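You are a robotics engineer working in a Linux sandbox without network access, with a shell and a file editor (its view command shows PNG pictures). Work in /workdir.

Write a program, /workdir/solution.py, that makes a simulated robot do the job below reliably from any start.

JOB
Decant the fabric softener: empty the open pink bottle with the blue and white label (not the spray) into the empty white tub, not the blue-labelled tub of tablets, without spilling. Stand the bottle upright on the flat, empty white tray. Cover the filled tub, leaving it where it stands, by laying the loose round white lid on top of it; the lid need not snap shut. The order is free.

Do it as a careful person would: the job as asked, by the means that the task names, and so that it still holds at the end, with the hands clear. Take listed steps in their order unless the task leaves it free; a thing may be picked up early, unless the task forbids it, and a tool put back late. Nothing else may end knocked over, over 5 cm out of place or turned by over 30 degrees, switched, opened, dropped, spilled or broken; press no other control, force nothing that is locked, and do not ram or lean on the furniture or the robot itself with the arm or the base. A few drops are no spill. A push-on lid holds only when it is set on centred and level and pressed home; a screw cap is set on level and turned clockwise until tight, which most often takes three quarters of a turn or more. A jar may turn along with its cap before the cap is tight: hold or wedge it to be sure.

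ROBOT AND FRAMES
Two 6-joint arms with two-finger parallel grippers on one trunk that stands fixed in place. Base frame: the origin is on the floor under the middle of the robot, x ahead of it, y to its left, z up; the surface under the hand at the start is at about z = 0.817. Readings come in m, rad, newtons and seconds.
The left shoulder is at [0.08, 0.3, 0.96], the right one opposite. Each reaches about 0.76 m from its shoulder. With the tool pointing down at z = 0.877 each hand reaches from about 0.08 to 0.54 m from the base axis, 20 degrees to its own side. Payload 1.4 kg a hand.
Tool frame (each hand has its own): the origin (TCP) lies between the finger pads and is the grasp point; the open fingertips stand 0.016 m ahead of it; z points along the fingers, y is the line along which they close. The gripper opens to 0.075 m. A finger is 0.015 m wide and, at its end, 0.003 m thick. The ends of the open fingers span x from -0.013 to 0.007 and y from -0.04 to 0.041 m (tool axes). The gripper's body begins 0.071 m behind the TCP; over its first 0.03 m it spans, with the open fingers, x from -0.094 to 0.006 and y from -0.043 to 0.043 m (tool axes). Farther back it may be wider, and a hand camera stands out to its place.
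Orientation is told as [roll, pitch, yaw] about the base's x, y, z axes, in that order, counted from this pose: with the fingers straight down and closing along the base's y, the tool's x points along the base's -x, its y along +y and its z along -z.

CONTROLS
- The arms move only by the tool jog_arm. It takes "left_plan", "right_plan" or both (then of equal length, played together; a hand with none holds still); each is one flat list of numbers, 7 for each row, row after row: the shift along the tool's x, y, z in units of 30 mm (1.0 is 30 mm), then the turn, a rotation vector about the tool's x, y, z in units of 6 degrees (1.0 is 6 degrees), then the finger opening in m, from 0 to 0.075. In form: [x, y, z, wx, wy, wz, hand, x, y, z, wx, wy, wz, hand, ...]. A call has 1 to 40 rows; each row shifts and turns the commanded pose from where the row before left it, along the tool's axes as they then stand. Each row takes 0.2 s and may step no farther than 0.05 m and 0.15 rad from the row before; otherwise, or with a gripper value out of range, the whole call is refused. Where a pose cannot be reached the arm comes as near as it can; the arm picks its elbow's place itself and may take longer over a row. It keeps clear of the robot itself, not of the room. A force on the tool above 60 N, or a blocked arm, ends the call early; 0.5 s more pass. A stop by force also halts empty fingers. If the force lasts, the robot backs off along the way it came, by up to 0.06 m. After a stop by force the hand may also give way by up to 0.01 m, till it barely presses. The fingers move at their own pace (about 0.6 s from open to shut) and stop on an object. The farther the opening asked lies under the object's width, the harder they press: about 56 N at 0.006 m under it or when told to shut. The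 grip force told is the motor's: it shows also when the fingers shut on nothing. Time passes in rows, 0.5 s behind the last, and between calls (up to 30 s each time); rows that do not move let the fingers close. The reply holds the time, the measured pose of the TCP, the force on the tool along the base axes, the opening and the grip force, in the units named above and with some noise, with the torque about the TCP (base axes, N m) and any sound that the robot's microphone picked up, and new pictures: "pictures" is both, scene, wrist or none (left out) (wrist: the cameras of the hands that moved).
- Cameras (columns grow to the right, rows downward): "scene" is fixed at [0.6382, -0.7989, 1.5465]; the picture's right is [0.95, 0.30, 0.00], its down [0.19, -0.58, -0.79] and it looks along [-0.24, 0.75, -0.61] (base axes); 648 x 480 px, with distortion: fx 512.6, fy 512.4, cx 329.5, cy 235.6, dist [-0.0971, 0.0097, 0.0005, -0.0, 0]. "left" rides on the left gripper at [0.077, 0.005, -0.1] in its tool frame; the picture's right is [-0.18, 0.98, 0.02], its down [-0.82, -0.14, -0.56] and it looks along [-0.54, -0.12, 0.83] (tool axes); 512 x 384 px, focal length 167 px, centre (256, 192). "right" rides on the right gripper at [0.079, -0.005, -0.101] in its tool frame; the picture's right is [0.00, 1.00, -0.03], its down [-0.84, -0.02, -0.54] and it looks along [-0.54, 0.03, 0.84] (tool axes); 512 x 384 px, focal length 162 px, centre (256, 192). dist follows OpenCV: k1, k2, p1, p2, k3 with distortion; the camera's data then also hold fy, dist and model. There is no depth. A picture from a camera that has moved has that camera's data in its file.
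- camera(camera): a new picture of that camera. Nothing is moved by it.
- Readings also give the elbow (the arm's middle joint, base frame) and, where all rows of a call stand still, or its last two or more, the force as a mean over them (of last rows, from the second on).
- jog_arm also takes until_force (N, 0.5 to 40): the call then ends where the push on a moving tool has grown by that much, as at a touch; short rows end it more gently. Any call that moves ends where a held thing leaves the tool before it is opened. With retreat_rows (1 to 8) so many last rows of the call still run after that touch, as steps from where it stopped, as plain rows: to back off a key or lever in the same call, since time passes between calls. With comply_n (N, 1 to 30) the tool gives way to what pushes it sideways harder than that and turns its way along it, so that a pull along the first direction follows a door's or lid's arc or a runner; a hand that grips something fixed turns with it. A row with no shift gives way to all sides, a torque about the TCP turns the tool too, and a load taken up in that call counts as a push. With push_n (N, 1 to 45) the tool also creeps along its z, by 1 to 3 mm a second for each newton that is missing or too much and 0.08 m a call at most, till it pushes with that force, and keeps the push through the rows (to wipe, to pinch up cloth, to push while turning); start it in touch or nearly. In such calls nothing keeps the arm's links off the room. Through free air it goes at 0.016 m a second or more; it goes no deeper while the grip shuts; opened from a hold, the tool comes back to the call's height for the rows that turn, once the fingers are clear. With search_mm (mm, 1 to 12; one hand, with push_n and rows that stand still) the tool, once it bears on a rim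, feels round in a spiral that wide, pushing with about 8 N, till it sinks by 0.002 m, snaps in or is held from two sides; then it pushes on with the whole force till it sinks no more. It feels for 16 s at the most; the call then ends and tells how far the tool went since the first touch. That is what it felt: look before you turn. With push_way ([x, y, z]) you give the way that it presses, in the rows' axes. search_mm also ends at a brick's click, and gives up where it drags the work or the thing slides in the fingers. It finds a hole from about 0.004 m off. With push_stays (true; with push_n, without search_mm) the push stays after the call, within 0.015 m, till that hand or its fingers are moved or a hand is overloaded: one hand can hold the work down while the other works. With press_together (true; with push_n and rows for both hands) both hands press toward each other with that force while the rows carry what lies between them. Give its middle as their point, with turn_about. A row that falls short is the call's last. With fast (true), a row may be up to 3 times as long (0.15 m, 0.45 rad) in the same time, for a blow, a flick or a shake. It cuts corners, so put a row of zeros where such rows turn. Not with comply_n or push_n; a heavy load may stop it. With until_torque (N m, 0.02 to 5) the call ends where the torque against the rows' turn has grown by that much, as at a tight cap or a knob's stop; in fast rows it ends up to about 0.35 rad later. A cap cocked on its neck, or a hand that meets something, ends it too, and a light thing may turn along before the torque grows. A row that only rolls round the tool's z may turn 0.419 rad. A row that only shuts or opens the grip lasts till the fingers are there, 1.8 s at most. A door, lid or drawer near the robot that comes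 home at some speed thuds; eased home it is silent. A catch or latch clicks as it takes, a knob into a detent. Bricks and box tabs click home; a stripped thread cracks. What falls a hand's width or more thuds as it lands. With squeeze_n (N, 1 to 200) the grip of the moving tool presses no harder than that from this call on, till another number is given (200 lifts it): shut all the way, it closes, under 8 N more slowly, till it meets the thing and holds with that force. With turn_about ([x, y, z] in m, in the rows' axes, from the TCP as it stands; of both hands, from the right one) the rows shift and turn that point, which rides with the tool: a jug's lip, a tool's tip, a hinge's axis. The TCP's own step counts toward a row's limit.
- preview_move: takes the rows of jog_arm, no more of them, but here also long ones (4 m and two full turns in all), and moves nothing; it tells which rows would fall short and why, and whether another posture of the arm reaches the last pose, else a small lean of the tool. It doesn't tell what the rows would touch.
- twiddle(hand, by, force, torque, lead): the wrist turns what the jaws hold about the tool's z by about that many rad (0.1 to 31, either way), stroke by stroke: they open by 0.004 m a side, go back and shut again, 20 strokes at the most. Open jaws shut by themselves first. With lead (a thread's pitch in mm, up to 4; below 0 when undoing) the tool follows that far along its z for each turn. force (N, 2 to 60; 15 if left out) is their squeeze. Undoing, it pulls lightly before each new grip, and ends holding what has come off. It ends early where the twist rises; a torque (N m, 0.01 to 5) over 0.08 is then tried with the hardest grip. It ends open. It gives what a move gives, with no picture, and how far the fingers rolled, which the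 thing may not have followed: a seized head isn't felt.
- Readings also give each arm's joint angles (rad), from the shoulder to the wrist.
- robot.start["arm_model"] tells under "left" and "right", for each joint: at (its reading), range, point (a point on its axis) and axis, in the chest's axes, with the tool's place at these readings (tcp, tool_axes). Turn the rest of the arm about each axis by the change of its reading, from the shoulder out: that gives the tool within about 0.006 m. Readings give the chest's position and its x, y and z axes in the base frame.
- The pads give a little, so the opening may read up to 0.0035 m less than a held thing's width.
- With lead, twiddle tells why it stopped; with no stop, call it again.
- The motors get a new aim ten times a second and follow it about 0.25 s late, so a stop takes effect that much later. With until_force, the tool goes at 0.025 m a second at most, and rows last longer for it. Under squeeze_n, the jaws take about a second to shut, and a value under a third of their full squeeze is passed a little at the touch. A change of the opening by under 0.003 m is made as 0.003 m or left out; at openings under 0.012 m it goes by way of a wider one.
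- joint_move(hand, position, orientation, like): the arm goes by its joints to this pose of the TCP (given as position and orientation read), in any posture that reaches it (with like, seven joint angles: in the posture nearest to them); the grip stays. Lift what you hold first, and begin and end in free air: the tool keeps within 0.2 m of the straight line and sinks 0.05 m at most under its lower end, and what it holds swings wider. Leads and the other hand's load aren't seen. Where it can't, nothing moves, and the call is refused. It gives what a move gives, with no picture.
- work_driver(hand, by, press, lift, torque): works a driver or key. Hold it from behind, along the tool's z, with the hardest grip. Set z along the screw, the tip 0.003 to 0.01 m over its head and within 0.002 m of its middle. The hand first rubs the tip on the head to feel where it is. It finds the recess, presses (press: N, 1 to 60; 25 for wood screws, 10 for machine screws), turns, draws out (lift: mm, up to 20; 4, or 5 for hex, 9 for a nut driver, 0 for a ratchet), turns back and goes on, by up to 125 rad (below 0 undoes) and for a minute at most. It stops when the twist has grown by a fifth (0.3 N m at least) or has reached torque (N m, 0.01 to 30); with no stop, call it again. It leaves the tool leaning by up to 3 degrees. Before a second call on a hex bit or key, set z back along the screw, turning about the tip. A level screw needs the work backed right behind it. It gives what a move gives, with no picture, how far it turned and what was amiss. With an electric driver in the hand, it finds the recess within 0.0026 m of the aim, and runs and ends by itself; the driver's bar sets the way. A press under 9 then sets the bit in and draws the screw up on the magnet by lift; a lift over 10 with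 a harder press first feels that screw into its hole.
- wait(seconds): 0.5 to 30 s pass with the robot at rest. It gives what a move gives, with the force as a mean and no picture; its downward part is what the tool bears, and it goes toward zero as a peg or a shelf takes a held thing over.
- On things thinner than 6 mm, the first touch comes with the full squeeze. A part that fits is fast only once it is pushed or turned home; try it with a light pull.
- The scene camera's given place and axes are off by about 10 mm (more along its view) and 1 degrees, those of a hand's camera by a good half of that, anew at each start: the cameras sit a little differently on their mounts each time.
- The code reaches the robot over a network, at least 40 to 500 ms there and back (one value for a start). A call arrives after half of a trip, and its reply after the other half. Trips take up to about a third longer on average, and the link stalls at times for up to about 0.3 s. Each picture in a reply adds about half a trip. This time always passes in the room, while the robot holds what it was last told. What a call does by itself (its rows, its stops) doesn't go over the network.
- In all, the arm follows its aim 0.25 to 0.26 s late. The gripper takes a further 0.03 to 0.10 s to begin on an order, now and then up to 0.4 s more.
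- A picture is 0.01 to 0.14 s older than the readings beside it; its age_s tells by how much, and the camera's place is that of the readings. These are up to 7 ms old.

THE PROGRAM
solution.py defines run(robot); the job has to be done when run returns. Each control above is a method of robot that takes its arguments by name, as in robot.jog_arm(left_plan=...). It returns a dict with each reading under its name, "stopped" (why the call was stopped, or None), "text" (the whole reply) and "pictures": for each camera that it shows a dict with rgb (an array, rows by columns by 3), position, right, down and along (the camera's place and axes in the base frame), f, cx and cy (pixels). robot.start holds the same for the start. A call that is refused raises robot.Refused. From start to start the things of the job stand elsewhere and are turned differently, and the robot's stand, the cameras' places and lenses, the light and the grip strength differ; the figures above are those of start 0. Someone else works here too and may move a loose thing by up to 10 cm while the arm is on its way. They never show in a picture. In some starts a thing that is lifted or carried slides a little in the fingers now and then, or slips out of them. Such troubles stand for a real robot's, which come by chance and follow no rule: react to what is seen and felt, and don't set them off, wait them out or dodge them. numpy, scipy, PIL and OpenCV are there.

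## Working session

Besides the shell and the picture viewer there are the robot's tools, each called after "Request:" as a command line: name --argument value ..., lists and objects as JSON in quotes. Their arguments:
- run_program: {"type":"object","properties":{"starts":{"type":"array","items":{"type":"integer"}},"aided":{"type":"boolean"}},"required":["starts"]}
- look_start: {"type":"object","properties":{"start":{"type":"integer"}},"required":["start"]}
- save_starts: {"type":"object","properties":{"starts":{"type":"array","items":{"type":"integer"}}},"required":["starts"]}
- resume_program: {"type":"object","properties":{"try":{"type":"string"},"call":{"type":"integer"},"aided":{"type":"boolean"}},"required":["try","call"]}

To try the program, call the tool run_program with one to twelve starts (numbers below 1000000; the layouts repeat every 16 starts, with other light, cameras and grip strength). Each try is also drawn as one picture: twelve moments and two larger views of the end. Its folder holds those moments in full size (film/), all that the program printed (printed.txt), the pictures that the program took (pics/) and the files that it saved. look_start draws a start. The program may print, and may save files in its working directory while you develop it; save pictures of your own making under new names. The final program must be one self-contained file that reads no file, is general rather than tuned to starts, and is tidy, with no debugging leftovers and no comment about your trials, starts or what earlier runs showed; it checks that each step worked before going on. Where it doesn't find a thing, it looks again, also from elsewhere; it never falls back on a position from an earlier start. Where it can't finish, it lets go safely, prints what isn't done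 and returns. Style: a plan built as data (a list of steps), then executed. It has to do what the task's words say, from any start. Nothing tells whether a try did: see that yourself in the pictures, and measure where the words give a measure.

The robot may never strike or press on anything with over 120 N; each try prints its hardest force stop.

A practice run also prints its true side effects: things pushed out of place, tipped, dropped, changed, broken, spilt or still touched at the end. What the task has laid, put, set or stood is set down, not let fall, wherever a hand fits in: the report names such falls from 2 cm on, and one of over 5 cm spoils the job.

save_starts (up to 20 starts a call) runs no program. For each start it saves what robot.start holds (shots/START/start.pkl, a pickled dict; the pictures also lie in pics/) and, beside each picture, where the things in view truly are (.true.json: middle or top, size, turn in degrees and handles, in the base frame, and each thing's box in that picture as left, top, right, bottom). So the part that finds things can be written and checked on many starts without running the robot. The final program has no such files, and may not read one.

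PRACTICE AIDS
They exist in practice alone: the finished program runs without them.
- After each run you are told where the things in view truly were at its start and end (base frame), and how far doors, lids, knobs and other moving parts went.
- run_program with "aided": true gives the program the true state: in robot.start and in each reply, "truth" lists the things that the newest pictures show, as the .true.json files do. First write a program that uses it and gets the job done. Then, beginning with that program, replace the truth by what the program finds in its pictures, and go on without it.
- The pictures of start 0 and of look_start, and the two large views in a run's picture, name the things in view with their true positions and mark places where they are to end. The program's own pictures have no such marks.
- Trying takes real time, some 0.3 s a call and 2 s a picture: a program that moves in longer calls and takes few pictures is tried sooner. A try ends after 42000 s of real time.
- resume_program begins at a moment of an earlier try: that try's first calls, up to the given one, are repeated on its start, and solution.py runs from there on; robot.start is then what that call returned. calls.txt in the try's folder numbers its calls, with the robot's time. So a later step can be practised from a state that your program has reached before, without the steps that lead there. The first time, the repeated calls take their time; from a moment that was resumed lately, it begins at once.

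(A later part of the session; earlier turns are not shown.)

```bash
cd /workdir && cat src/a_head.py src/b_arm.py src/c_shapes.py src/d_view.py
```

```text
"""Decant the fabric softener, stand the bottle on the tray and cover the tub.

Things are found by fitting their outlines to the pictures.  The straight lines
of the room tell how each camera, and so each hand, is truly turned.  The job is
a list of steps, each with an action and a check (see PLAN at the end).
"""
from collections import Counter, namedtuple
from itertools import product

import cv2
import numpy as np
from scipy.spatial.transform import Rotation

DEG = np.pi / 180
MM = 0.001
UP = np.array([0.0, 0.0, 1.0])


class Setback(Exception):
    """A step went wrong in a way that another attempt may mend."""


# ---------------------------------------------------------------- geometry

def unit(v):
    v = np.asarray(v, float)
    return v / np.maximum(np.linalg.norm(v, axis=-1, keepdims=True), 1e-12)


def turn(vector):
    """Rotation matrices of rotation vectors."""
    vector = np.array(vector, float)
    return Rotation.from_rotvec(vector.reshape(-1, 3)).as_matrix().reshape(vector.shape + (3,))


def turn_vector(matrix):
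    return Rotation.from_matrix(matrix).as_rotvec()


def turn_onto(a, b):
    """The smallest rotation that takes direction a to direction b."""
    axis = np.cross(a, b)
    return turn(unit(axis) * np.arctan2(np.linalg.norm(axis), np.dot(a, b)))


def heading(angle):
    angle = np.asarray(angle, float)
    return np.stack([np.cos(angle), np.sin(angle), 0 * angle], -1)


def bearing(v):
    return np.arctan2(v[..., 1], v[..., 0])


def gap(a, b):
    """Level distance between two points."""
    return float(np.hypot(a[0] - b[0], a[1] - b[1]))


def dot(a, b):
    return (a * b).sum(-1)


def tool_axes(azimuth, pitch, roll=0.0):
    """Axes of a tool that points along azimuth, pitch below level, rolled about its z."""
    angles = np.stack(np.broadcast_arrays(azimuth, pitch + np.pi / 2, roll), -1)
    return Rotation.from_euler("ZYZ", angles).as_matrix()


class Pose:
    """A place and axes; both may carry leading dimensions to hold many poses."""

    def __init__(self, place, axes=None):
        self.place = np.array(place, float)
        self.axes = np.eye(3) if axes is None else np.array(axes, float)

    def __matmul__(self, other):
        return Pose(self.place + (self.axes @ other.place[..., None])[..., 0], self.axes @ other.axes)

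    def __getitem__(self, index):
        return Pose(self.place[index], self.axes[index])

    def inverse(self):
        back = np.swapaxes(self.axes, -1, -2)
        return Pose(-(back @ self.place[..., None])[..., 0], back)

    def apply(self, points):
        return np.asarray(points, float) @ np.swapaxes(self.axes, -1, -2) + self.place[..., None, :]

    def shifted(self, shift):
        return Pose(self.place + shift, self.axes)

    def tilt(self):
        return np.arccos(np.clip(self.axes[..., 2, 2], -1, 1))

    def line_to(self, other, step=0.01, swing=3 * DEG):
        """Poses along the straight way to another pose, that one included."""
        vector = turn_vector(other.axes @ self.axes.T)
        shift = other.place - self.place
        count = int(max(np.linalg.norm(shift) / step, np.linalg.norm(vector) / swing)) + 1
        part = np.arange(1, count + 1)[:, None] / count
        return Pose(self.place + part * shift, turn(part * vector) @ self.axes)


def stack(*poses):
    """Rows of poses from equally long lists of them."""
    return Pose(np.stack([pose.place for pose in poses], 1), np.stack([pose.axes for pose in poses], 1))


# ---------------------------------------------------------------- the arm's build

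UPPER_ARM, FOREARM, WRIST_LINK, HAND_LENGTH, HAND_OFFSET, ELBOW_BEND = 0.264, 0.2522, 0.074, 0.1663, 0.044, 0.2403
JOINT_LOW = np.array([-2.58, -1.53, 0.42, -1.535, 0.22, -2.059])
JOINT_HIGH = np.array([3.01, 2.05, 3.05, 1.535, 2.92, 2.059])
WIDE_OPEN = 0.075


def arm_root(side):
    return np.array([0.06, 0.3 * side, 0.96])


def solve_joints(side, tool):
    """The six joint angles that give a tool pose; out of reach, the elbow passes its limit."""
    x, z = tool.axes[..., 0], tool.axes[..., 2]
    wrist = tool.place - HAND_LENGTH * z - HAND_OFFSET * x - arm_root(side)
    azimuth = bearing(wrist)
    out = heading(azimuth)
    droop = np.arctan2(dot(z, out), z[..., 2]) % (2 * np.pi)
    veer = np.arcsin(np.clip(dot(z, heading(azimuth + np.pi / 2)), -1, 1))
    a, b = dot(wrist, out) - 0.02 - WRIST_LINK * np.sin(droop), wrist[..., 2] - WRIST_LINK * np.cos(droop)
    cosine = (a * a + b * b - UPPER_ARM ** 2 - FOREARM ** 2) / (2 * UPPER_ARM * FOREARM)
    fold = np.arccos(np.clip(cosine, -1, 1))
    shoulder = np.arctan2(a, b) - np.arctan2(FOREARM * np.sin(fold), UPPER_ARM + FOREARM * np.cos(fold))
    elbow = fold + ELBOW_BEND - np.maximum(cosine - 1, 0)
    unrolled = np.cos(droop)[..., None] * out - np.sin(droop)[..., None] * UP
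    roll = np.arctan2(dot(np.cross(unrolled, x), z), dot(unrolled, x))
    return np.stack([-side * azimuth, shoulder, elbow, droop - shoulder - elbow,
                     np.pi / 2 + side * veer, -side * roll], -1)


def joint_room(joints):
    """How far the joint nearest to its limit is from it."""
    return np.minimum(joints - JOINT_LOW, JOINT_HIGH - joints).min(-1)


def arm_chain(side, joints):
    """The places of shoulder, elbow, forearm root and both wrist joints, and the tool's pose."""
    swing, shoulder, elbow, bend, veer, roll = np.moveaxis(np.asarray(joints, float), -1, 0)[..., None]
    out, sideways = heading(-side * swing[..., 0]), heading(np.pi / 2 - side * swing[..., 0])

    def along(angle):
        return np.sin(angle) * out + np.cos(angle) * UP

    droop, veer = shoulder + elbow + bend, side * (veer - np.pi / 2)
    first = arm_root(side) + 0.02 * out
    second = first + UPPER_ARM * along(shoulder)
    third = second + FOREARM * along(shoulder + elbow - ELBOW_BEND)
    wrist = third + WRIST_LINK * along(droop)
    z = np.cos(veer) * along(droop) + np.sin(veer) * sideways
    x = (turn(-side * roll * z) @ along(droop + np.pi / 2)[..., None])[..., 0]
    tool = Pose(wrist + HAND_LENGTH * z + HAND_OFFSET * x, np.stack([x, np.cross(z, x), z], -1))
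    return (first, second, third - 0.245 * along(shoulder + elbow), third, wrist), tool


def box(*spans):
    return np.array(list(product(*spans)), float)


BALL = unit(np.delete(box(*3 * [(-1, 0, 1)]), 13, 0))


def rod(a, b, radius):
    return np.concatenate([np.add(a, radius * BALL), np.add(b, radius * BALL)])


def arm_parts(side, joints):
    """Convex clouds of points round the arm's links."""
    chain = arm_chain(side, joints)[0]
    return [rod(a, b, 0.045) for a, b in zip(chain, chain[1:])]


def hand_parts(opening):
    """Convex clouds of points, in the tool's frame: two fingers, body, motor, camera."""
    finger = np.concatenate([box((-0.005, 0.006), (0, 0.003), (0.016,)), box((-0.025, 0.006), (0, 0.008), (-0.01,)),
                             box((-0.075, 0.006), (0,), (-0.062,)), box((-0.02, 0.006), (0.027,), (-0.06,))])
    fingers = [(finger + [0, opening / 2, 0]) * [1, side, 1] for side in (-1, 1)]
    return fingers + [box((-0.094, 0.006), (-0.043, 0.043), (-0.095, -0.066)),
                      rod((-0.044, 0, -0.11), (-0.044, 0, -0.18), 0.034),
                      rod((0.088, 0, -0.115), (0.02, 0, -0.15), 0.018)]


def skin(parts):
    """Points spread through convex clouds, for telling how near they come to something."""
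    points = np.concatenate(parts + [(part[:, None] + part).reshape(-1, 3) / 2 for part in parts if len(part) < 20])
    return points[np.unique(np.round(points / 0.01), axis=0, return_index=True)[1]]


# ---------------------------------------------------------------- shapes

# How red, green and blue change across an edge, going outward or upward.
ANY = (0.0, 0.0, 0.0)
LIGHTER = (0.33, 0.33, 0.33)
PINKER = (1.0, -1.0, 0.0)
PALER = (-1.0, 1.0, 0.0)
GREENER = (-0.2, 0.6, -1.0)

# Colours, as tests on the logarithms of red, green and blue, less the counter's, that all reach 1 on that colour.
PINK = ((2.5, -2.5, 0.0), (0.0, -8.0, 8.0))
BLUE = ((-2.0, 0.0, 2.0), (0.0, -3.0, 3.0))
GREEN = ((0.0, 6.0, -6.0), (-25.0, 25.0, 0.0), (0.0, -2.5, 0.0))

Outline = namedtuple("Outline", "points along across change")


def join(outlines):
    return Outline(*(np.concatenate(parts) for parts in zip(*outlines)))


def stroke(a, b, across, change, count):
    """Outline samples along a straight edge."""
    a, b = np.array(a, float), np.array(b, float)
    part = (np.arange(count)[:, None] + 0.5) / count
    return Outline(a + part * (b - a), *(np.tile(v, (count, 1)) for v in ((b - a) / count, across, change)))


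class Round:
    """A thing that is round about its z, with the origin under its foot.

    walls: (height, radius, height, radius, change) of the flanks that show in outline.
    rings: (height, radius, change, kind) of its level edges; kind is "foot", "band" or "rim".
    tints: (height, colour) of the coloured zones that tell it from other things.
    play: how much it may have shifted (mm) and turned (degrees) in the fingers between two looks.
    slides: the larger shifts by which it may have slipped in the fingers.
    """
    yaws = (0.0,)

    def __init__(self, name, profile, walls, rings, tints=(), play=(0,) * 6, slides=()):
        self.name, self.walls, self.rings, self.tints, self.slides = name, walls, rings, tints, slides
        self.play = np.array(play) * np.repeat([MM, DEG], 3)
        self.heights, self.radii = np.array(profile).T
        self.height, self.radius = self.heights[-1], self.radii.max()
        spokes = heading(np.arange(16) * np.pi / 8)
        levels = np.union1d(self.heights, np.arange(0, self.height, 0.02))
        self.cloud = np.concatenate([spokes * np.interp(h, self.heights, self.radii) + h * UP for h in levels])

    def outline(self, eye):
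        """The edges that show from the eye, which is given in the thing's own frame."""
        far, toward = max(np.hypot(eye[0], eye[1]), 1e-6), bearing(eye)
        parts = []
        for h0, r0, h1, r1, change in self.walls:
            cosine = (r0 + (r1 - r0) / (h1 - h0) * (eye[2] - h0)) / far
            if abs(cosine) < 0.95:
                for out in heading(toward + np.array([-1, 1]) * np.arccos(cosine)):
                    parts.append(stroke(r0 * out + h0 * UP, r1 * out + h1 * UP, out, change,
                                        max(3, int((h1 - h0) / 0.004))))
        for h, r, change, kind in self.rings:
            count = int(2 * np.pi * r / 0.005)
            out = heading(toward + np.arange(count) * 2 * np.pi / count)
            whole = (kind == "rim" and eye[2] > h) or (kind == "foot" and eye[2] < h)
            if not whole:
                out = out[out @ eye > r + 0.08 * far]
            across = np.tile(UP, (len(out), 1)) if kind == "band" else out + (UP if kind == "rim" else -UP)
            if whole:
                across = out
            parts.append(Outline(r * out + h * UP, np.cross(UP, out) * 0.005, across, np.tile(change, (len(out), 1))))
        return join(parts)

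    def distance(self, points):
        """About how far points, in the thing's frame, lie outside it."""
        out = np.hypot(points[..., 0], points[..., 1]) - np.interp(points[..., 2], self.heights, self.radii)
        return outside(out, points[..., 2] - self.height)


class Tray:
    """A shallow oblong dish with rounded corners, with the origin under its middle."""
    name = "tray"
    half = np.array([0.085, 0.070])
    corner, height, floor, radius = 0.016, 0.015, 0.003, 0.10
    yaws, tints = np.arange(0, 180, 5) * DEG, ()

    def __init__(self):
        self.cloud = np.array([[x * self.half[0], y * self.half[1], h]
                               for x, y, h in product((-1, 1), (-1, 1), (0, self.height))])

    def outline(self, eye):
        parts = []
        for k, out in enumerate(heading(np.arange(4) * np.pi / 2)):
            middle = out * (self.half[k % 2] - 0.001) + self.height * UP
            side = np.cross(UP, out) * (self.half[1 - k % 2] - self.corner)
            parts.append(stroke(middle - side, middle + side, out, ANY, 22))
        return join(parts)

    def distance(self, points):
        return outside((np.abs(points[..., :2]) - self.half).max(-1), points[..., 2] - self.height)


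def outside(a, b):
    """Signed distance from a square corner, given the distances beyond its two faces."""
    return np.hypot(np.maximum(a, 0), np.maximum(b, 0)) + np.minimum(np.maximum(a, b), 0)


BOTTLE = Round("bottle", [(0, 0.0335), (0.116, 0.0335), (0.160, 0.016), (0.188, 0.016)],
               [(0.008, 0.0335, 0.036, 0.0335, PALER), (0.042, 0.034, 0.112, 0.034, ANY),
                (0.124, 0.0295, 0.160, 0.0147, PALER), (0.178, 0.0143, 0.186, 0.0143, PALER)],
               [(0.003, 0.0318, PALER, "foot"), (0.039, 0.034, PALER, "band"), (0.0567, 0.034, LIGHTER, "band"),
                (0.1144, 0.034, PINKER, "band"), (0.188, 0.0143, PALER, "rim")],
               [(0.022, PINK), (0.048, BLUE), (0.128, PINK), (0.150, PINK)],
               play=(4, 4, 3, 2, 2, 0), slides=np.outer(np.arange(1, 6), -0.02 * UP))
TUB = Round("tub", [(0, 0.054), (0.097, 0.061)],
            [(0.005, 0.054, 0.090, 0.060, ANY)],
            [(0.0062, 0.054, GREENER, "band"), (0.0235, 0.0553, LIGHTER, "band"), (0.0975, 0.0594, ANY, "rim")],
            [(0.015, GREEN)])
LID = Round("lid", [(0, 0.065), (0.009, 0.065)],
            [(0.002, 0.064, 0.007, 0.064, ANY)],
            [(0.0, 0.0638, ANY, "foot"), (0.0083, 0.0635, ANY, "rim")],
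            play=(2.5, 2.5, 2.5, 2, 2, 0), slides=0.018 * heading(np.arange(6) * np.pi / 3))
TRAY = Tray()
THINGS = (BOTTLE, TUB, LID, TRAY)

# The outline of a finger as its camera sees it: x, y beyond the pad, z in the tool's frame.
FINGER_TIP = MM * np.array((6.2, 0.7, 14.8))
FINGER_INNER = MM * np.array([(3.4, 0.1, 15.9), (-5.2, 0.1, 15.8), (-10.2, 0.0, 10.1), (-18.0, 0.0, 1.2),
                              (-27.0, 0.6, -9.0), (-35.8, 1.2, -18.6), (-43.9, 1.8, -27.2)])
FINGER_OUTER = MM * np.array([(5.9, 2.3, 15.3), (6.0, 3.0, 13.1), (6.1, 5.7, -2.8), (6.4, 7.2, -12.2),
                              (6.7, 11.8, -24.0), (6.8, 16.3, -35.1), (6.9, 20.1, -44.2)])


def finger_outline(opening):
    parts = []
    for side, (line, out) in product((-1, 1), ((FINGER_INNER, -1), (FINGER_OUTER, 1))):
        line = (line + [0, opening / 2, 0]) * [1, side, 1]
        parts += [stroke(a, b, (0, side * out, 0), LIGHTER, 5) for a, b in zip(line, line[1:])]
        tip = (FINGER_TIP + [0, opening / 2, 0]) * [1, side, 1]
        parts += 3 * [stroke(tip - [0, 0.002, 0], tip + [0, 0.002, 0], (1, 0, 1), LIGHTER, 1)]
    return join(parts)


# ---------------------------------------------------------------- pictures

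class View:
    """One picture, with the best known pose of its camera (x right, y down, z along the view)."""

    def __init__(self, picture, arm=None):
        self.arm, self.joints = arm, arm and arm.joints()
        self.rgb = np.ascontiguousarray(picture["rgb"], np.uint8)
        self.image = cv2.GaussianBlur(self.rgb.astype(np.float32), (0, 0), 0.6)
        self.focal = np.array([picture["f"], picture.get("fy", picture["f"])])
        self.centre = np.array([picture["cx"], picture["cy"]]) - 0.5
        self.lens = np.array(picture.get("dist", np.zeros(5)), float)
        u, _, v = np.linalg.svd(np.column_stack([picture["right"], picture["down"], picture["along"]]))
        self.pose = Pose(picture["position"], u @ v)
        self.cover = np.full(self.rgb.shape[:2], np.inf, np.float32)

    def project(self, points):
        local = (points - self.pose.place) @ self.pose.axes
        depth = np.maximum(local[..., 2], 1e-3)
        x, y = local[..., 0] / depth, local[..., 1] / depth
        if self.lens.any():
            k1, k2, p1, p2, k3 = self.lens
            r = np.minimum(x * x + y * y, 1.5)
            grow = 1 + r * (k1 + r * (k2 + r * k3))
            x, y = (x * grow + 2 * p1 * x * y + p2 * (r + 2 * x * x),
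                    y * grow + 2 * p2 * x * y + p1 * (r + 2 * y * y))
        return np.clip(np.stack([x, y], -1) * self.focal + self.centre, -1e4, 1e4)

    def rays(self, pixels):
        flat = ((np.asarray(pixels, float) - self.centre) / self.focal).reshape(-1, 1, 2)
        flat = cv2.undistortPoints(flat, np.eye(3), self.lens).reshape(-1, 2)
        return unit(np.column_stack([flat, np.ones(len(flat))]))

    def sample(self, pixels):
        return cv2.remap(self.image, pixels.astype(np.float32), None, cv2.INTER_CUBIC,
                         borderMode=cv2.BORDER_REPLICATE)

    def covered(self, clouds):
        """A map of the distance behind which convex bodies hide the view."""
        cover = self.cover.copy()
        for cloud in clouds:
            ahead = cloud[(cloud - self.pose.place) @ self.pose.axes[:, 2] > 0.01]
            if len(ahead) > 3:
                mask = np.zeros(cover.shape, np.uint8)
                cv2.fillConvexPoly(mask, cv2.convexHull(np.round(self.project(ahead)).astype(np.int32)), 1)
                mask = cv2.dilate(mask, np.ones((5, 5), np.uint8)) > 0
                cover[mask] = np.minimum(cover[mask], np.linalg.norm(cloud.mean(0) - self.pose.place))
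        return cover

    def shows(self, points, cover=None):
        cover = self.cover if cover is None else cover
        pixels = np.round(self.project(points)).astype(int)
        within = np.clip(pixels, 3, np.array(cover.shape[::-1]) - 4)
        free = np.linalg.norm(points - self.pose.place, axis=-1) < cover[within[..., 1], within[..., 0]]
        return free & (within == pixels).all(-1)

    def room_axes(self, guess, span):
        """The camera's axes in the room's square frame, from straight lines, and how unsure they are."""
        grey = (255 * (cv2.cvtColor(self.rgb, cv2.COLOR_RGB2GRAY) / 255.0) ** 0.7).astype(np.uint8)
        lines = cv2.createLineSegmentDetector(cv2.LSD_REFINE_STD, 0.8, 0.6, 1.2).detect(grey)[0]
        lines = np.zeros((0, 4)) if lines is None else lines.reshape(-1, 4)
        length = np.hypot(*(lines[:, :2] - lines[:, 2:]).T)
        column, row = np.clip((lines[:, :2] + lines[:, 2:]) / 2, 0, np.array(grey.shape[::-1]) - 1).astype(int).T
        keep = (length > 14) & np.isinf(self.cover[row, column])
        if keep.sum() < 12:
            return guess, span
        a, b, length = self.rays(lines[keep, :2]), self.rays(lines[keep, 2:]), length[keep]
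        normal, middle = unit(np.cross(a, b)).T, unit(a + b).T

        def lean(axes):
            return np.sqrt(np.maximum(1 - (axes @ middle) ** 2, 0.02))

        ticks = np.arange(-span, span + 1e-6, 1.5 * DEG)
        grid = np.array(list(product(ticks, repeat=3)))
        tried = turn(grid) @ guess
        votes = np.exp(-0.5 * ((np.abs(tried @ normal) / lean(tried)).min(1) / 0.022) ** 2) @ np.minimum(length, 100)
        axes = tried[np.argmax(votes * np.exp(-0.1 * dot(grid, grid) / span ** 2))]
        noise, each = 0.003 + 0.25 / length, np.arange(len(length))
        for slack in (0.02, 0.012, 0.008, 0.004, 0.002, 0, 0, 0):
            turned, scale = axes @ normal, lean(axes)
            way = np.abs(turned / scale).argmin(0)
            miss = (turned / scale)[way, each]
            slope = np.cross(turned.T, np.eye(3)[way]) / scale[way, each, None]
            weight = np.maximum(1 - (miss / (3 * (noise + slack))) ** 2, 0) ** 2 / noise ** 2
            sure = slope.T @ (slope * weight[:, None]) + np.eye(3) / span ** 2
            axes = turn(-np.linalg.solve(sure, slope.T @ (weight * miss))) @ axes
        return axes, np.linalg.eigvalsh(sure)[0] ** -0.5

    def profiles(self, outline, pose, reach, cover):
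        """Edge strength across an outline: its points, pixels, normals, weights, offsets and strengths."""
        points = pose.apply(outline.points)
        seen = self.shows(points, cover)
        if seen.sum() < 4:
            return None
        points, change = points[seen], outline.change[seen]
        pixels = self.project(points)
        along = self.project(points + outline.along[seen] @ pose.axes.T) - pixels
        across = self.project(points + 1e-4 * outline.across[seen] @ pose.axes.T) - pixels
        normal = unit(along[:, ::-1] * [1, -1])
        normal *= np.where(dot(normal, across) < 0, -1, 1)[:, None]
        offsets = np.arange(-reach - 1.5, reach + 1.6, 0.5)
        line = pixels[:, None] + offsets[:, None] * normal[:, None]
        colour = sum(self.sample(line + k * unit(along)[:, None]) for k in (-1, 0, 1)) / 3
        step = (colour[:, 3:] - colour[:, :-3]) / (colour.mean((1, 2), keepdims=True) + 20)
        light = step.mean(-1)
        loose = np.sqrt(light ** 2 + 2 * ((step - light[..., None]) ** 2).sum(-1))
        strength = np.where(change.any(1)[:, None], np.maximum(dot(step, change[:, None]), 0), loose)
        weight = np.minimum(np.linalg.norm(along, axis=1) / 3, 1)
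        return Profiles(outline.points[seen], pixels, normal, weight, (offsets[3:] + offsets[:-3]) / 2, strength)


Profiles = namedtuple("Profiles", "points pixels normal weight offsets strength")
Fit = namedtuple("Fit", "pose sure support shown")


def clarity(strength):
    return strength ** 2 / (strength ** 2 + 0.04 ** 2)


def nearest_edges(found, reach):
    """For each profile, the offset of the likeliest edge and how clear that edge is."""
    left, middle, right = found.strength[:, :-2], found.strength[:, 1:-1], found.strength[:, 2:]
    offsets = found.offsets[1:-1]
    appeal = middle / (middle + 0.15) * np.exp(-(offsets / reach) ** 2) * ((middle >= left) & (middle > right))
    each, best = np.arange(len(middle)), appeal.argmax(1)
    a, b, c = left[each, best], middle[each, best], right[each, best]
    fine = np.clip(0.25 * (c - a) / np.maximum(2 * b - a - c, 1e-9), -0.25, 0.25)
    return offsets[best] + fine, clarity(b) * (appeal[each, best] > 0)


def nudged(pose, change):
    return Pose(pose.place + change[:3], turn(change[3:]) @ pose.axes)


def slopes(view, found, pose):
    """How many pixels each outline point moves along its normal for a change of the pose."""
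    moved = [view.project(nudged(pose, 1e-5 * way).apply(found.points)) for way in np.eye(6)]
    return np.column_stack([dot(m - found.pixels, found.normal) / 1e-5 for m in moved])


def fit_outline(view, cover, outline_from, start, spread, search=0):
    """Fit a thing's pose to the edges in a view.

    The columns of spread are the changes of pose (shift, turn) of one standard deviation.  With
    search, that many poses round the start are scored first and the best of them are refined.
    """
    def measure(pose, reach):
        outline = outline_from((view.pose.place - pose.place) @ pose.axes)
        found = view.profiles(outline, pose, reach, cover)
        return (found, slopes(view, found, pose), len(found.points) / len(outline.points)) if found else (None, None, 0)

    def refine(state):
        for reach in np.array([3, 3, 2, 1, 1]) + np.round(3 * blur) / 2:
            found, slope, shown = measure(nudged(start, spread @ state), reach)
            if not found:
                return Fit(start, np.zeros((6, 6)), 0.0, 0.0), 0.0
            offset, clear = nearest_edges(found, reach)
            lever, change = slope @ spread, np.zeros(len(state))
            for width in reach * np.array([1.2, 0.8, 0.6, 0.6]):
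                weight = found.weight * clear / (1 + ((offset - lever @ change) / width) ** 2) ** 2 / blur ** 2
                change = np.linalg.solve(lever.T @ (lever * weight[:, None]) + np.eye(len(state)),
                                         lever.T @ (weight * offset) - state)
            state = state + change
        support = np.average(clear * np.exp(-0.5 * ((offset - lever @ change) / blur) ** 2), weights=found.weight)
        fit = Fit(nudged(start, spread @ state), slope.T @ (slope * weight[:, None]), support, shown)
        return fit, support * np.exp(-0.01 * state @ state)

    blur = np.hypot(0.8, MM * view.focal[0] / max(np.linalg.norm(start.place - view.pose.place), 0.1))
    seeds, (found, slope, _) = [np.zeros(spread.shape[1])], measure(start, 30)
    if search and found:
        tried = np.random.default_rng(0).normal(0, 1.2, (search, spread.shape[1]))
        soft = cv2.GaussianBlur(found.strength / (found.strength + 0.1), (7, 1), 1.5)
        moves = tried @ (slope @ spread).T
        index = np.clip(np.round((moves - found.offsets[0]) * 2).astype(int), 0, len(found.offsets) - 1)
        score = soft[np.arange(len(soft)), index] @ found.weight
        for _ in range(3):
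            best = np.argmax(score)
            seeds.append(tried[best])
            score[((moves - moves[best]) ** 2).mean(1) < 4] = -1
    return max((refine(seed) for seed in seeds), key=lambda result: result[1])[0]


def spread_of(shift, swing=(0, 0, 0), axes=None):
    """Independent deviations along and about the given axes, as fit_outline takes them."""
    axes = np.eye(3) if axes is None else axes
    full = np.kron(np.eye(2), axes) * np.concatenate([np.broadcast_to(shift, 3), np.broadcast_to(swing, 3)])
    return full[:, np.abs(full).sum(0) > 0]
```

```bash
cd /workdir && cat src/e_find.py src/f_belief.py src/g_motion.py
```

```text
# ---------------------------------------------------------------- searching the counter

CELL = 0.003
PLAN_GRID = np.moveaxis(np.mgrid[0.30:0.93:CELL, -0.66:0.66:CELL, 0:1], 0, -1)[:, :, 0]
EDGE_DEPTHS, EDGE_THICKNESSES = np.arange(0.33, 0.66, MM), np.arange(0.04, 0.075, 0.002)[:, None]


def plan_colours(view, points, cover):
    """Logarithms of the colours at a grid of points, and where they can be seen."""
    return np.log(np.maximum(view.sample(view.project(points)), 0) + 10), view.shows(points, cover)


def counter_colour(view, cover, level):
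    colours, seen = plan_colours(view, PLAN_GRID[60:130:4, ::6] + level * UP, cover)
    return np.median(colours[seen] if seen.sum() > 50 else np.log(view.image + 10).reshape(-1, 3), 0)


def colour_match(view, cover, points, colour, level):
    """How well a colour matches at a grid of points, judged against the counter, and where they can be seen."""
    colours, seen = plan_colours(view, points, cover)
    return np.clip(((colours - counter_colour(view, cover, level)) @ np.transpose(colour)).min(-1), 0, 1), seen


def tint_scores(view, cover, thing, feet, combine=np.min):
    """How well the colours agree with the thing standing at each of a grid of places, and how much of it shows."""
    scores, shown = [], []
    for toward in heading(bearing(view.pose.place - feet) + np.reshape([-0.4, 0.4], (2, 1, 1))):
        zones = [colour_match(view, cover, feet + height * UP + toward * np.interp(height, thing.heights, thing.radii),
                              colour, feet[0, 0, 2]) for height, colour in thing.tints]
        shown.append(np.mean([seen for _, seen in zones], 0) ** 3)
        scores.append(combine([np.where(seen, match, 1) for match, seen in zones], 0) * shown[-1])
    return np.mean(scores, 0), np.mean(shown, 0)


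def rim_scores(view, cover, thing, level):
    """For each yaw, how well the edges agree with the thing's rim over each place, and how much of it shows."""
    colours, seen = plan_colours(view, PLAN_GRID + (level + thing.height) * UP, cover)
    down, across = (cv2.Scharr(colours.mean(-1), -1, *way) / 16 * seen for way in ((0, 1), (1, 0)))
    power = down ** 2 + across ** 2
    busy = cv2.blur(power / (power + 0.1 ** 2), (23, 23))
    power += 0.03 ** 2
    outline, reach = thing.outline(10 * UP), int(thing.radius / CELL) + 5
    top = outline.points[:, 2] > thing.height - 0.0015

    def gather(field, cells, weights):
        kernel = np.zeros((2 * reach + 1,) * 2, np.float32)
        np.add.at(kernel, tuple(cells.T), weights / len(cells))
        return cv2.filter2D(field, -1, cv2.GaussianBlur(kernel, (3, 3), 0.6), borderType=cv2.BORDER_CONSTANT)

    for yaw in thing.yaws:
        cells = np.round((outline.points[top] @ turn(-yaw * UP))[:, :2] / CELL).astype(int) + reach
        angle = 2 * (bearing(outline.across[top]) + yaw)
        if yaw == 0:
            shown = gather(seen.astype(np.float32), cells, 1.0)
        yield (gather((down ** 2 - across ** 2) / power, cells, np.cos(angle))
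               + gather(2 * down * across / power, cells, np.sin(angle)) - 0.5 * busy), shown


def likely_poses(looks, thing, level, allowed, count=4):
    """The allowed poses on the counter at which the (view, cover) pairs together look most like the thing."""
    slack = cv2.getStructuringElement(cv2.MORPH_ELLIPSE, (9, 9))
    total, weight = np.zeros((2, len(thing.yaws)) + PLAN_GRID.shape[:2])
    for view, cover in looks:
        clues = list(enumerate(rim_scores(view, cover, thing, level))) if thing is not BOTTLE else []
        if thing.tints:
            clues.append((0, 0.7 * np.array(tint_scores(view, cover, thing, PLAN_GRID + level * UP))))
        for k, (scores, shown) in clues:
            total[k] += cv2.GaussianBlur(cv2.dilate(scores, slack), (0, 0), 2)
            weight[k] += shown
    merit = np.where(allowed, total / (weight + 0.3), -1)
    for _ in range(count):
        k, row, column = np.unravel_index(np.argmax(merit), merit.shape)
        yield Pose(PLAN_GRID[row, column] + level * UP, turn(thing.yaws[k] * UP))
        merit[:, max(row - 8, 0):row + 9, max(column - 8, 0):column + 9] = -1


def edge_votes(view, room, level):
    """For each thickness and depth, how well a view agrees with the counter's front edge lying there.

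    Its upper corner shows as a line, and so does the lower one from in front; behind it, all is of one colour.
    """
    grid = np.stack(np.meshgrid(EDGE_DEPTHS, np.arange(-0.5, 0.5, 0.01), level, indexing="ij"), -1)[:, :, 0]
    colours, seen = plan_colours(view, grid @ room.T, None)

    def along_edge(values, shown):
        return np.array([np.median(row[part]) if part.sum() > 15 else 0 for row, part in zip(values, shown)])

    strength = np.sqrt(along_edge(np.abs(colours[3:] - colours[:-3]).mean(-1), seen[3:] & seen[:-3]))
    ahead, _, above = (view.pose.place - level * UP) @ room
    lower = EDGE_DEPTHS - np.maximum(EDGE_DEPTHS - ahead, 0) * EDGE_THICKNESSES / (above + EDGE_THICKNESSES)
    lines = sum(np.interp(depths, EDGE_DEPTHS[3:] - 1.5 * MM, strength) for depths in (EDGE_DEPTHS, lower))
    unlike = along_edge(np.abs(colours - counter_colour(view, None, level)).max(-1), seen)
    strange = np.cumsum(np.clip(unlike - 0.3, 0, 0.3)[::-1])[::-1]
    return (lines - 0.15 * strange) * (1 if view.arm else 0.3)


# ---------------------------------------------------------------- measured quantities

class Belief:
    """A Kalman filter over named blocks of numbers."""

    def __init__(self):
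        self.state, self.doubt, self.slots = np.zeros(0), np.zeros((0, 0)), {}

    def __getitem__(self, name):
        return self.state[self.slots[name]]

    def renew(self, name, spread, value=0.0, keep=0.0):
        """Start a block afresh; keep is the share of its old value that carries over."""
        if name not in self.slots:
            self.slots[name] = len(self.state) + np.arange(len(spread))
            self.state, self.doubt = np.pad(self.state, (0, len(spread))), np.pad(self.doubt, (0, len(spread)))
        slot = self.slots[name]
        self.state[slot] = keep * self.state[slot] + (1 - keep) * np.asarray(value)
        self.doubt[slot] *= keep
        self.doubt[:, slot] *= keep
        self.doubt[slot, slot] += (1 - keep ** 2) * np.square(spread)

    def learn(self, miss, noise, gate=30.0):
        """Take in that miss() is zero up to noise, unless that is too unlikely; tell whether it was taken."""
        state, residue, columns = self.state, miss(), []
        for way in np.eye(len(state)):
            self.state = state + 1e-6 * way
            columns.append((miss() - residue) / 1e-6)
        self.state, slope = state, np.column_stack(columns)
        weight = np.linalg.inv(slope @ self.doubt @ slope.T + noise)
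        if residue @ weight @ residue > gate:
            return False
        gain = self.doubt @ slope.T @ weight
        self.state = state - gain @ residue
        self.doubt -= gain @ slope @ self.doubt
        self.doubt = (self.doubt + self.doubt.T) / 2
        return True


# ---------------------------------------------------------------- moving an arm

JOINT_STIFFNESS = np.array([80.0, 80.0, 80.0, 22.0, 14.0, 10.0])
JOINT_FRICTION = DEG * np.array([0.2, 0.45, 0.45, 0.3, 0.2, 0.15])
HAND_SLACK = [1.5 * MM] * 3 + [0.4 * DEG] * 3


class Arm:
    """One arm.  Poses given to it and taken from it are true ones, with the errors of its readings taken out."""

    def __init__(self, robot, name, belief, readings):
        self.robot, self.name, self.belief, self.readings = robot, name, belief, readings
        self.side = 1 if name == "left" else -1
        self.command, self.asked, self.calibrated = self.read_pose(), WIDE_OPEN, False
        self.mount = self.read_pose().inverse() @ View(robot.start["pictures"][name]).pose
        self.held, self.first_hold, self.taken_from, self.weight = None, None, None, 0.0
        self.home_lever = self.levers(self.joints())[:3]
        belief.renew((name, "joints"), DEG * np.array([0.8, 0.6, 0.6, 2.5, 2.5, 2.5]))
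        belief.renew((name, "shift"), [2.5 * MM] * 3)
        belief.renew((name, "slack"), HAND_SLACK)

    def read(self, quantity):
        return np.array(self.readings[f"{self.name}_{quantity}"], float)

    def read_pose(self):
        return Pose(self.read("position"), Rotation.from_euler("xyz", self.read("orientation")).as_matrix() * [-1, 1, -1])

    def joints(self):
        return solve_joints(self.side, self.read_pose())

    def levers(self, joints):
        """Shift and turn of the tool for a unit turn of each joint."""
        here, moved = (arm_chain(self.side, q)[1] for q in (joints, joints + 1e-5 * np.eye(6)))
        return np.hstack([moved.place - here.place, turn_vector(moved.axes @ here.axes.T)]).T / 1e-5

    def errors(self):
        bias, slack = self.belief[self.name, "joints"], self.belief[self.name, "slack"]
        return bias, self.belief[self.name, "shift"] + slack[:3] - self.home_lever @ bias, turn(slack[3:])

    def tool(self, joints=None):
        bias, shift, twist = self.errors()
        pose = arm_chain(self.side, (self.joints() if joints is None else joints) + bias)[1]
        return Pose(pose.place + shift, pose.axes @ twist)

    def joints_for(self, pose):
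        bias, shift, twist = self.errors()
        return solve_joints(self.side, Pose(pose.place - shift, pose.axes @ twist.T)) - bias

    def hold(self):
        """The held thing's pose in the tool's frame."""
        return self.first_hold @ nudged(Pose([0, 0, 0]), self.belief[self.name, "hold"])

    def room(self, pose):
        return joint_room(self.joints_for(pose))

    def azimuth(self, place):
        return bearing(place - arm_root(self.side))

    def distance(self, points):
        """About how far points lie from the hand and the forearm."""
        _, elbow, _, bend, wrist = arm_chain(self.side, self.joints())[0]
        balls = (self.tool().apply([-0.09 * UP])[0], 0.11), (wrist, 0.05), (bend, 0.06), ((elbow + bend) / 2, 0.07)
        return np.min([np.linalg.norm(points - middle, axis=-1) - radius for middle, radius in balls], 0)

    def sag(self, joints):
        """How far each joint gives under one newton at the tool."""
        return -self.levers(joints)[2] / JOINT_STIFFNESS

    def lag(self):
        return solve_joints(self.side, self.command) - self.joints()

    def felt_weight(self):
        """The load on the hand, from how far the joints have given; it falls as something bears the hand."""
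        pattern = self.sag(self.joints()) / JOINT_FRICTION
        return float(-pattern @ (self.lag() / JOINT_FRICTION) / (pattern @ pattern))

    def follow(self, path, step=0.03, swing=0.12):
        """Go through joint postures, leading the joints by what load and friction take; step and swing are per row."""
        path = np.vstack([self.joints(), path])
        tools = arm_chain(self.side, path)[1]
        turns = np.linalg.norm(turn_vector(tools.axes[1:] @ np.swapaxes(tools.axes[:-1], 1, 2)), axis=1)
        shifts = np.linalg.norm(np.diff(tools.place, axis=0), axis=1)
        clock = np.append(0, np.cumsum(np.maximum(shifts / step, turns / swing) + 1e-9))
        ticks = np.linspace(0, 1, int(1.5 * clock[-1]) + 2)
        ticks = clock[-1] * (ticks - 0.5 * np.sin(2 * np.pi * ticks) / (2 * np.pi))
        postures = np.column_stack([np.interp(ticks, clock, column) for column in path.T])
        rest = self.lag() + self.weight * self.sag(path[0])
        lead = np.clip(rest, -JOINT_FRICTION, JOINT_FRICTION)
        rest, commands = rest - lead, []
        for before, posture in zip(postures, postures[1:]):
            lead = np.clip(lead + 2 * (posture - before), -JOINT_FRICTION, JOINT_FRICTION)
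            rest = rest * np.exp(-np.abs(posture - before).max() / 0.15)
            commands.append(np.clip(posture + lead + rest - self.weight * self.sag(posture),
                                    JOINT_LOW + [0.01, 0.01, -0.12, 0.01, 0.0, 0.01], JOINT_HIGH - 0.01))
        self.send(arm_chain(self.side, commands + commands[-1:])[1])

    def send(self, poses, **options):
        """Command these poses, one row each where a row can be so long."""
        ends = [self.command]
        for pose in poses:
            ends += ends[-1].line_to(pose, 0.048, 0.145)
        for first in range(0, len(ends) - 1, 40):
            part = ends[first:first + 41]
            moves = [a.inverse() @ b for a, b in zip(part, part[1:])]
            rows = [[*move.place / 0.03, *turn_vector(move.axes) / (6 * DEG), self.asked] for move in moves]
            before = self.joints()
            reply = self.robot.jog_arm(**{f"{self.name}_plan": np.ravel(rows).tolist()}, **options)
            self.readings.update(reply)
            self.belief.renew((self.name, "slack"), HAND_SLACK, keep=0.98 * np.exp(-np.abs(self.joints() - before).max()))
            self.command = part[-1]
            if reply["stopped"] or "out of reach" in reply["text"]:
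                self.command = self.read_pose()
                raise Setback(f"the {self.name} arm stopped short ({reply['stopped'] or 'out of reach'})")

    def move(self, pose, step=0.02, swing=0.1):
        """Go straight to a pose."""
        path = self.joints_for(self.tool().line_to(pose))
        if joint_room(path).min() < min(joint_room(self.joints()), 0) - 0.06:
            raise Setback(f"the {self.name} hand cannot go straight to where it has to")
        self.follow(path, step, swing)

    def settle(self, pose, within=2 * MM, tries=4, point=(0, 0, 0)):
        """Correct the hand till a point that rides with it is where the pose puts it; return what is left."""
        for attempt in range(tries + 1):
            here = self.tool()
            miss = np.linalg.norm(here.apply([point]) - pose.apply([point]))
            if attempt == tries or max(miss, 0.1 * np.linalg.norm(turn_vector(here.axes.T @ pose.axes))) < within:
                return miss
            self.follow(self.joints_for(pose), 0.008, 0.04)

    def bear(self, weight):
        """Where the hand rests on something, let it carry this weight; below zero it presses down."""
        joints, self.weight = self.joints(), weight
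        self.send(self.command.line_to(arm_chain(self.side, joints - weight * self.sag(joints))[1]))

    def fingers(self, opening, **options):
        self.asked = opening
        self.send([self.command] * 3, **options)
        return float(self.read("opening"))
```

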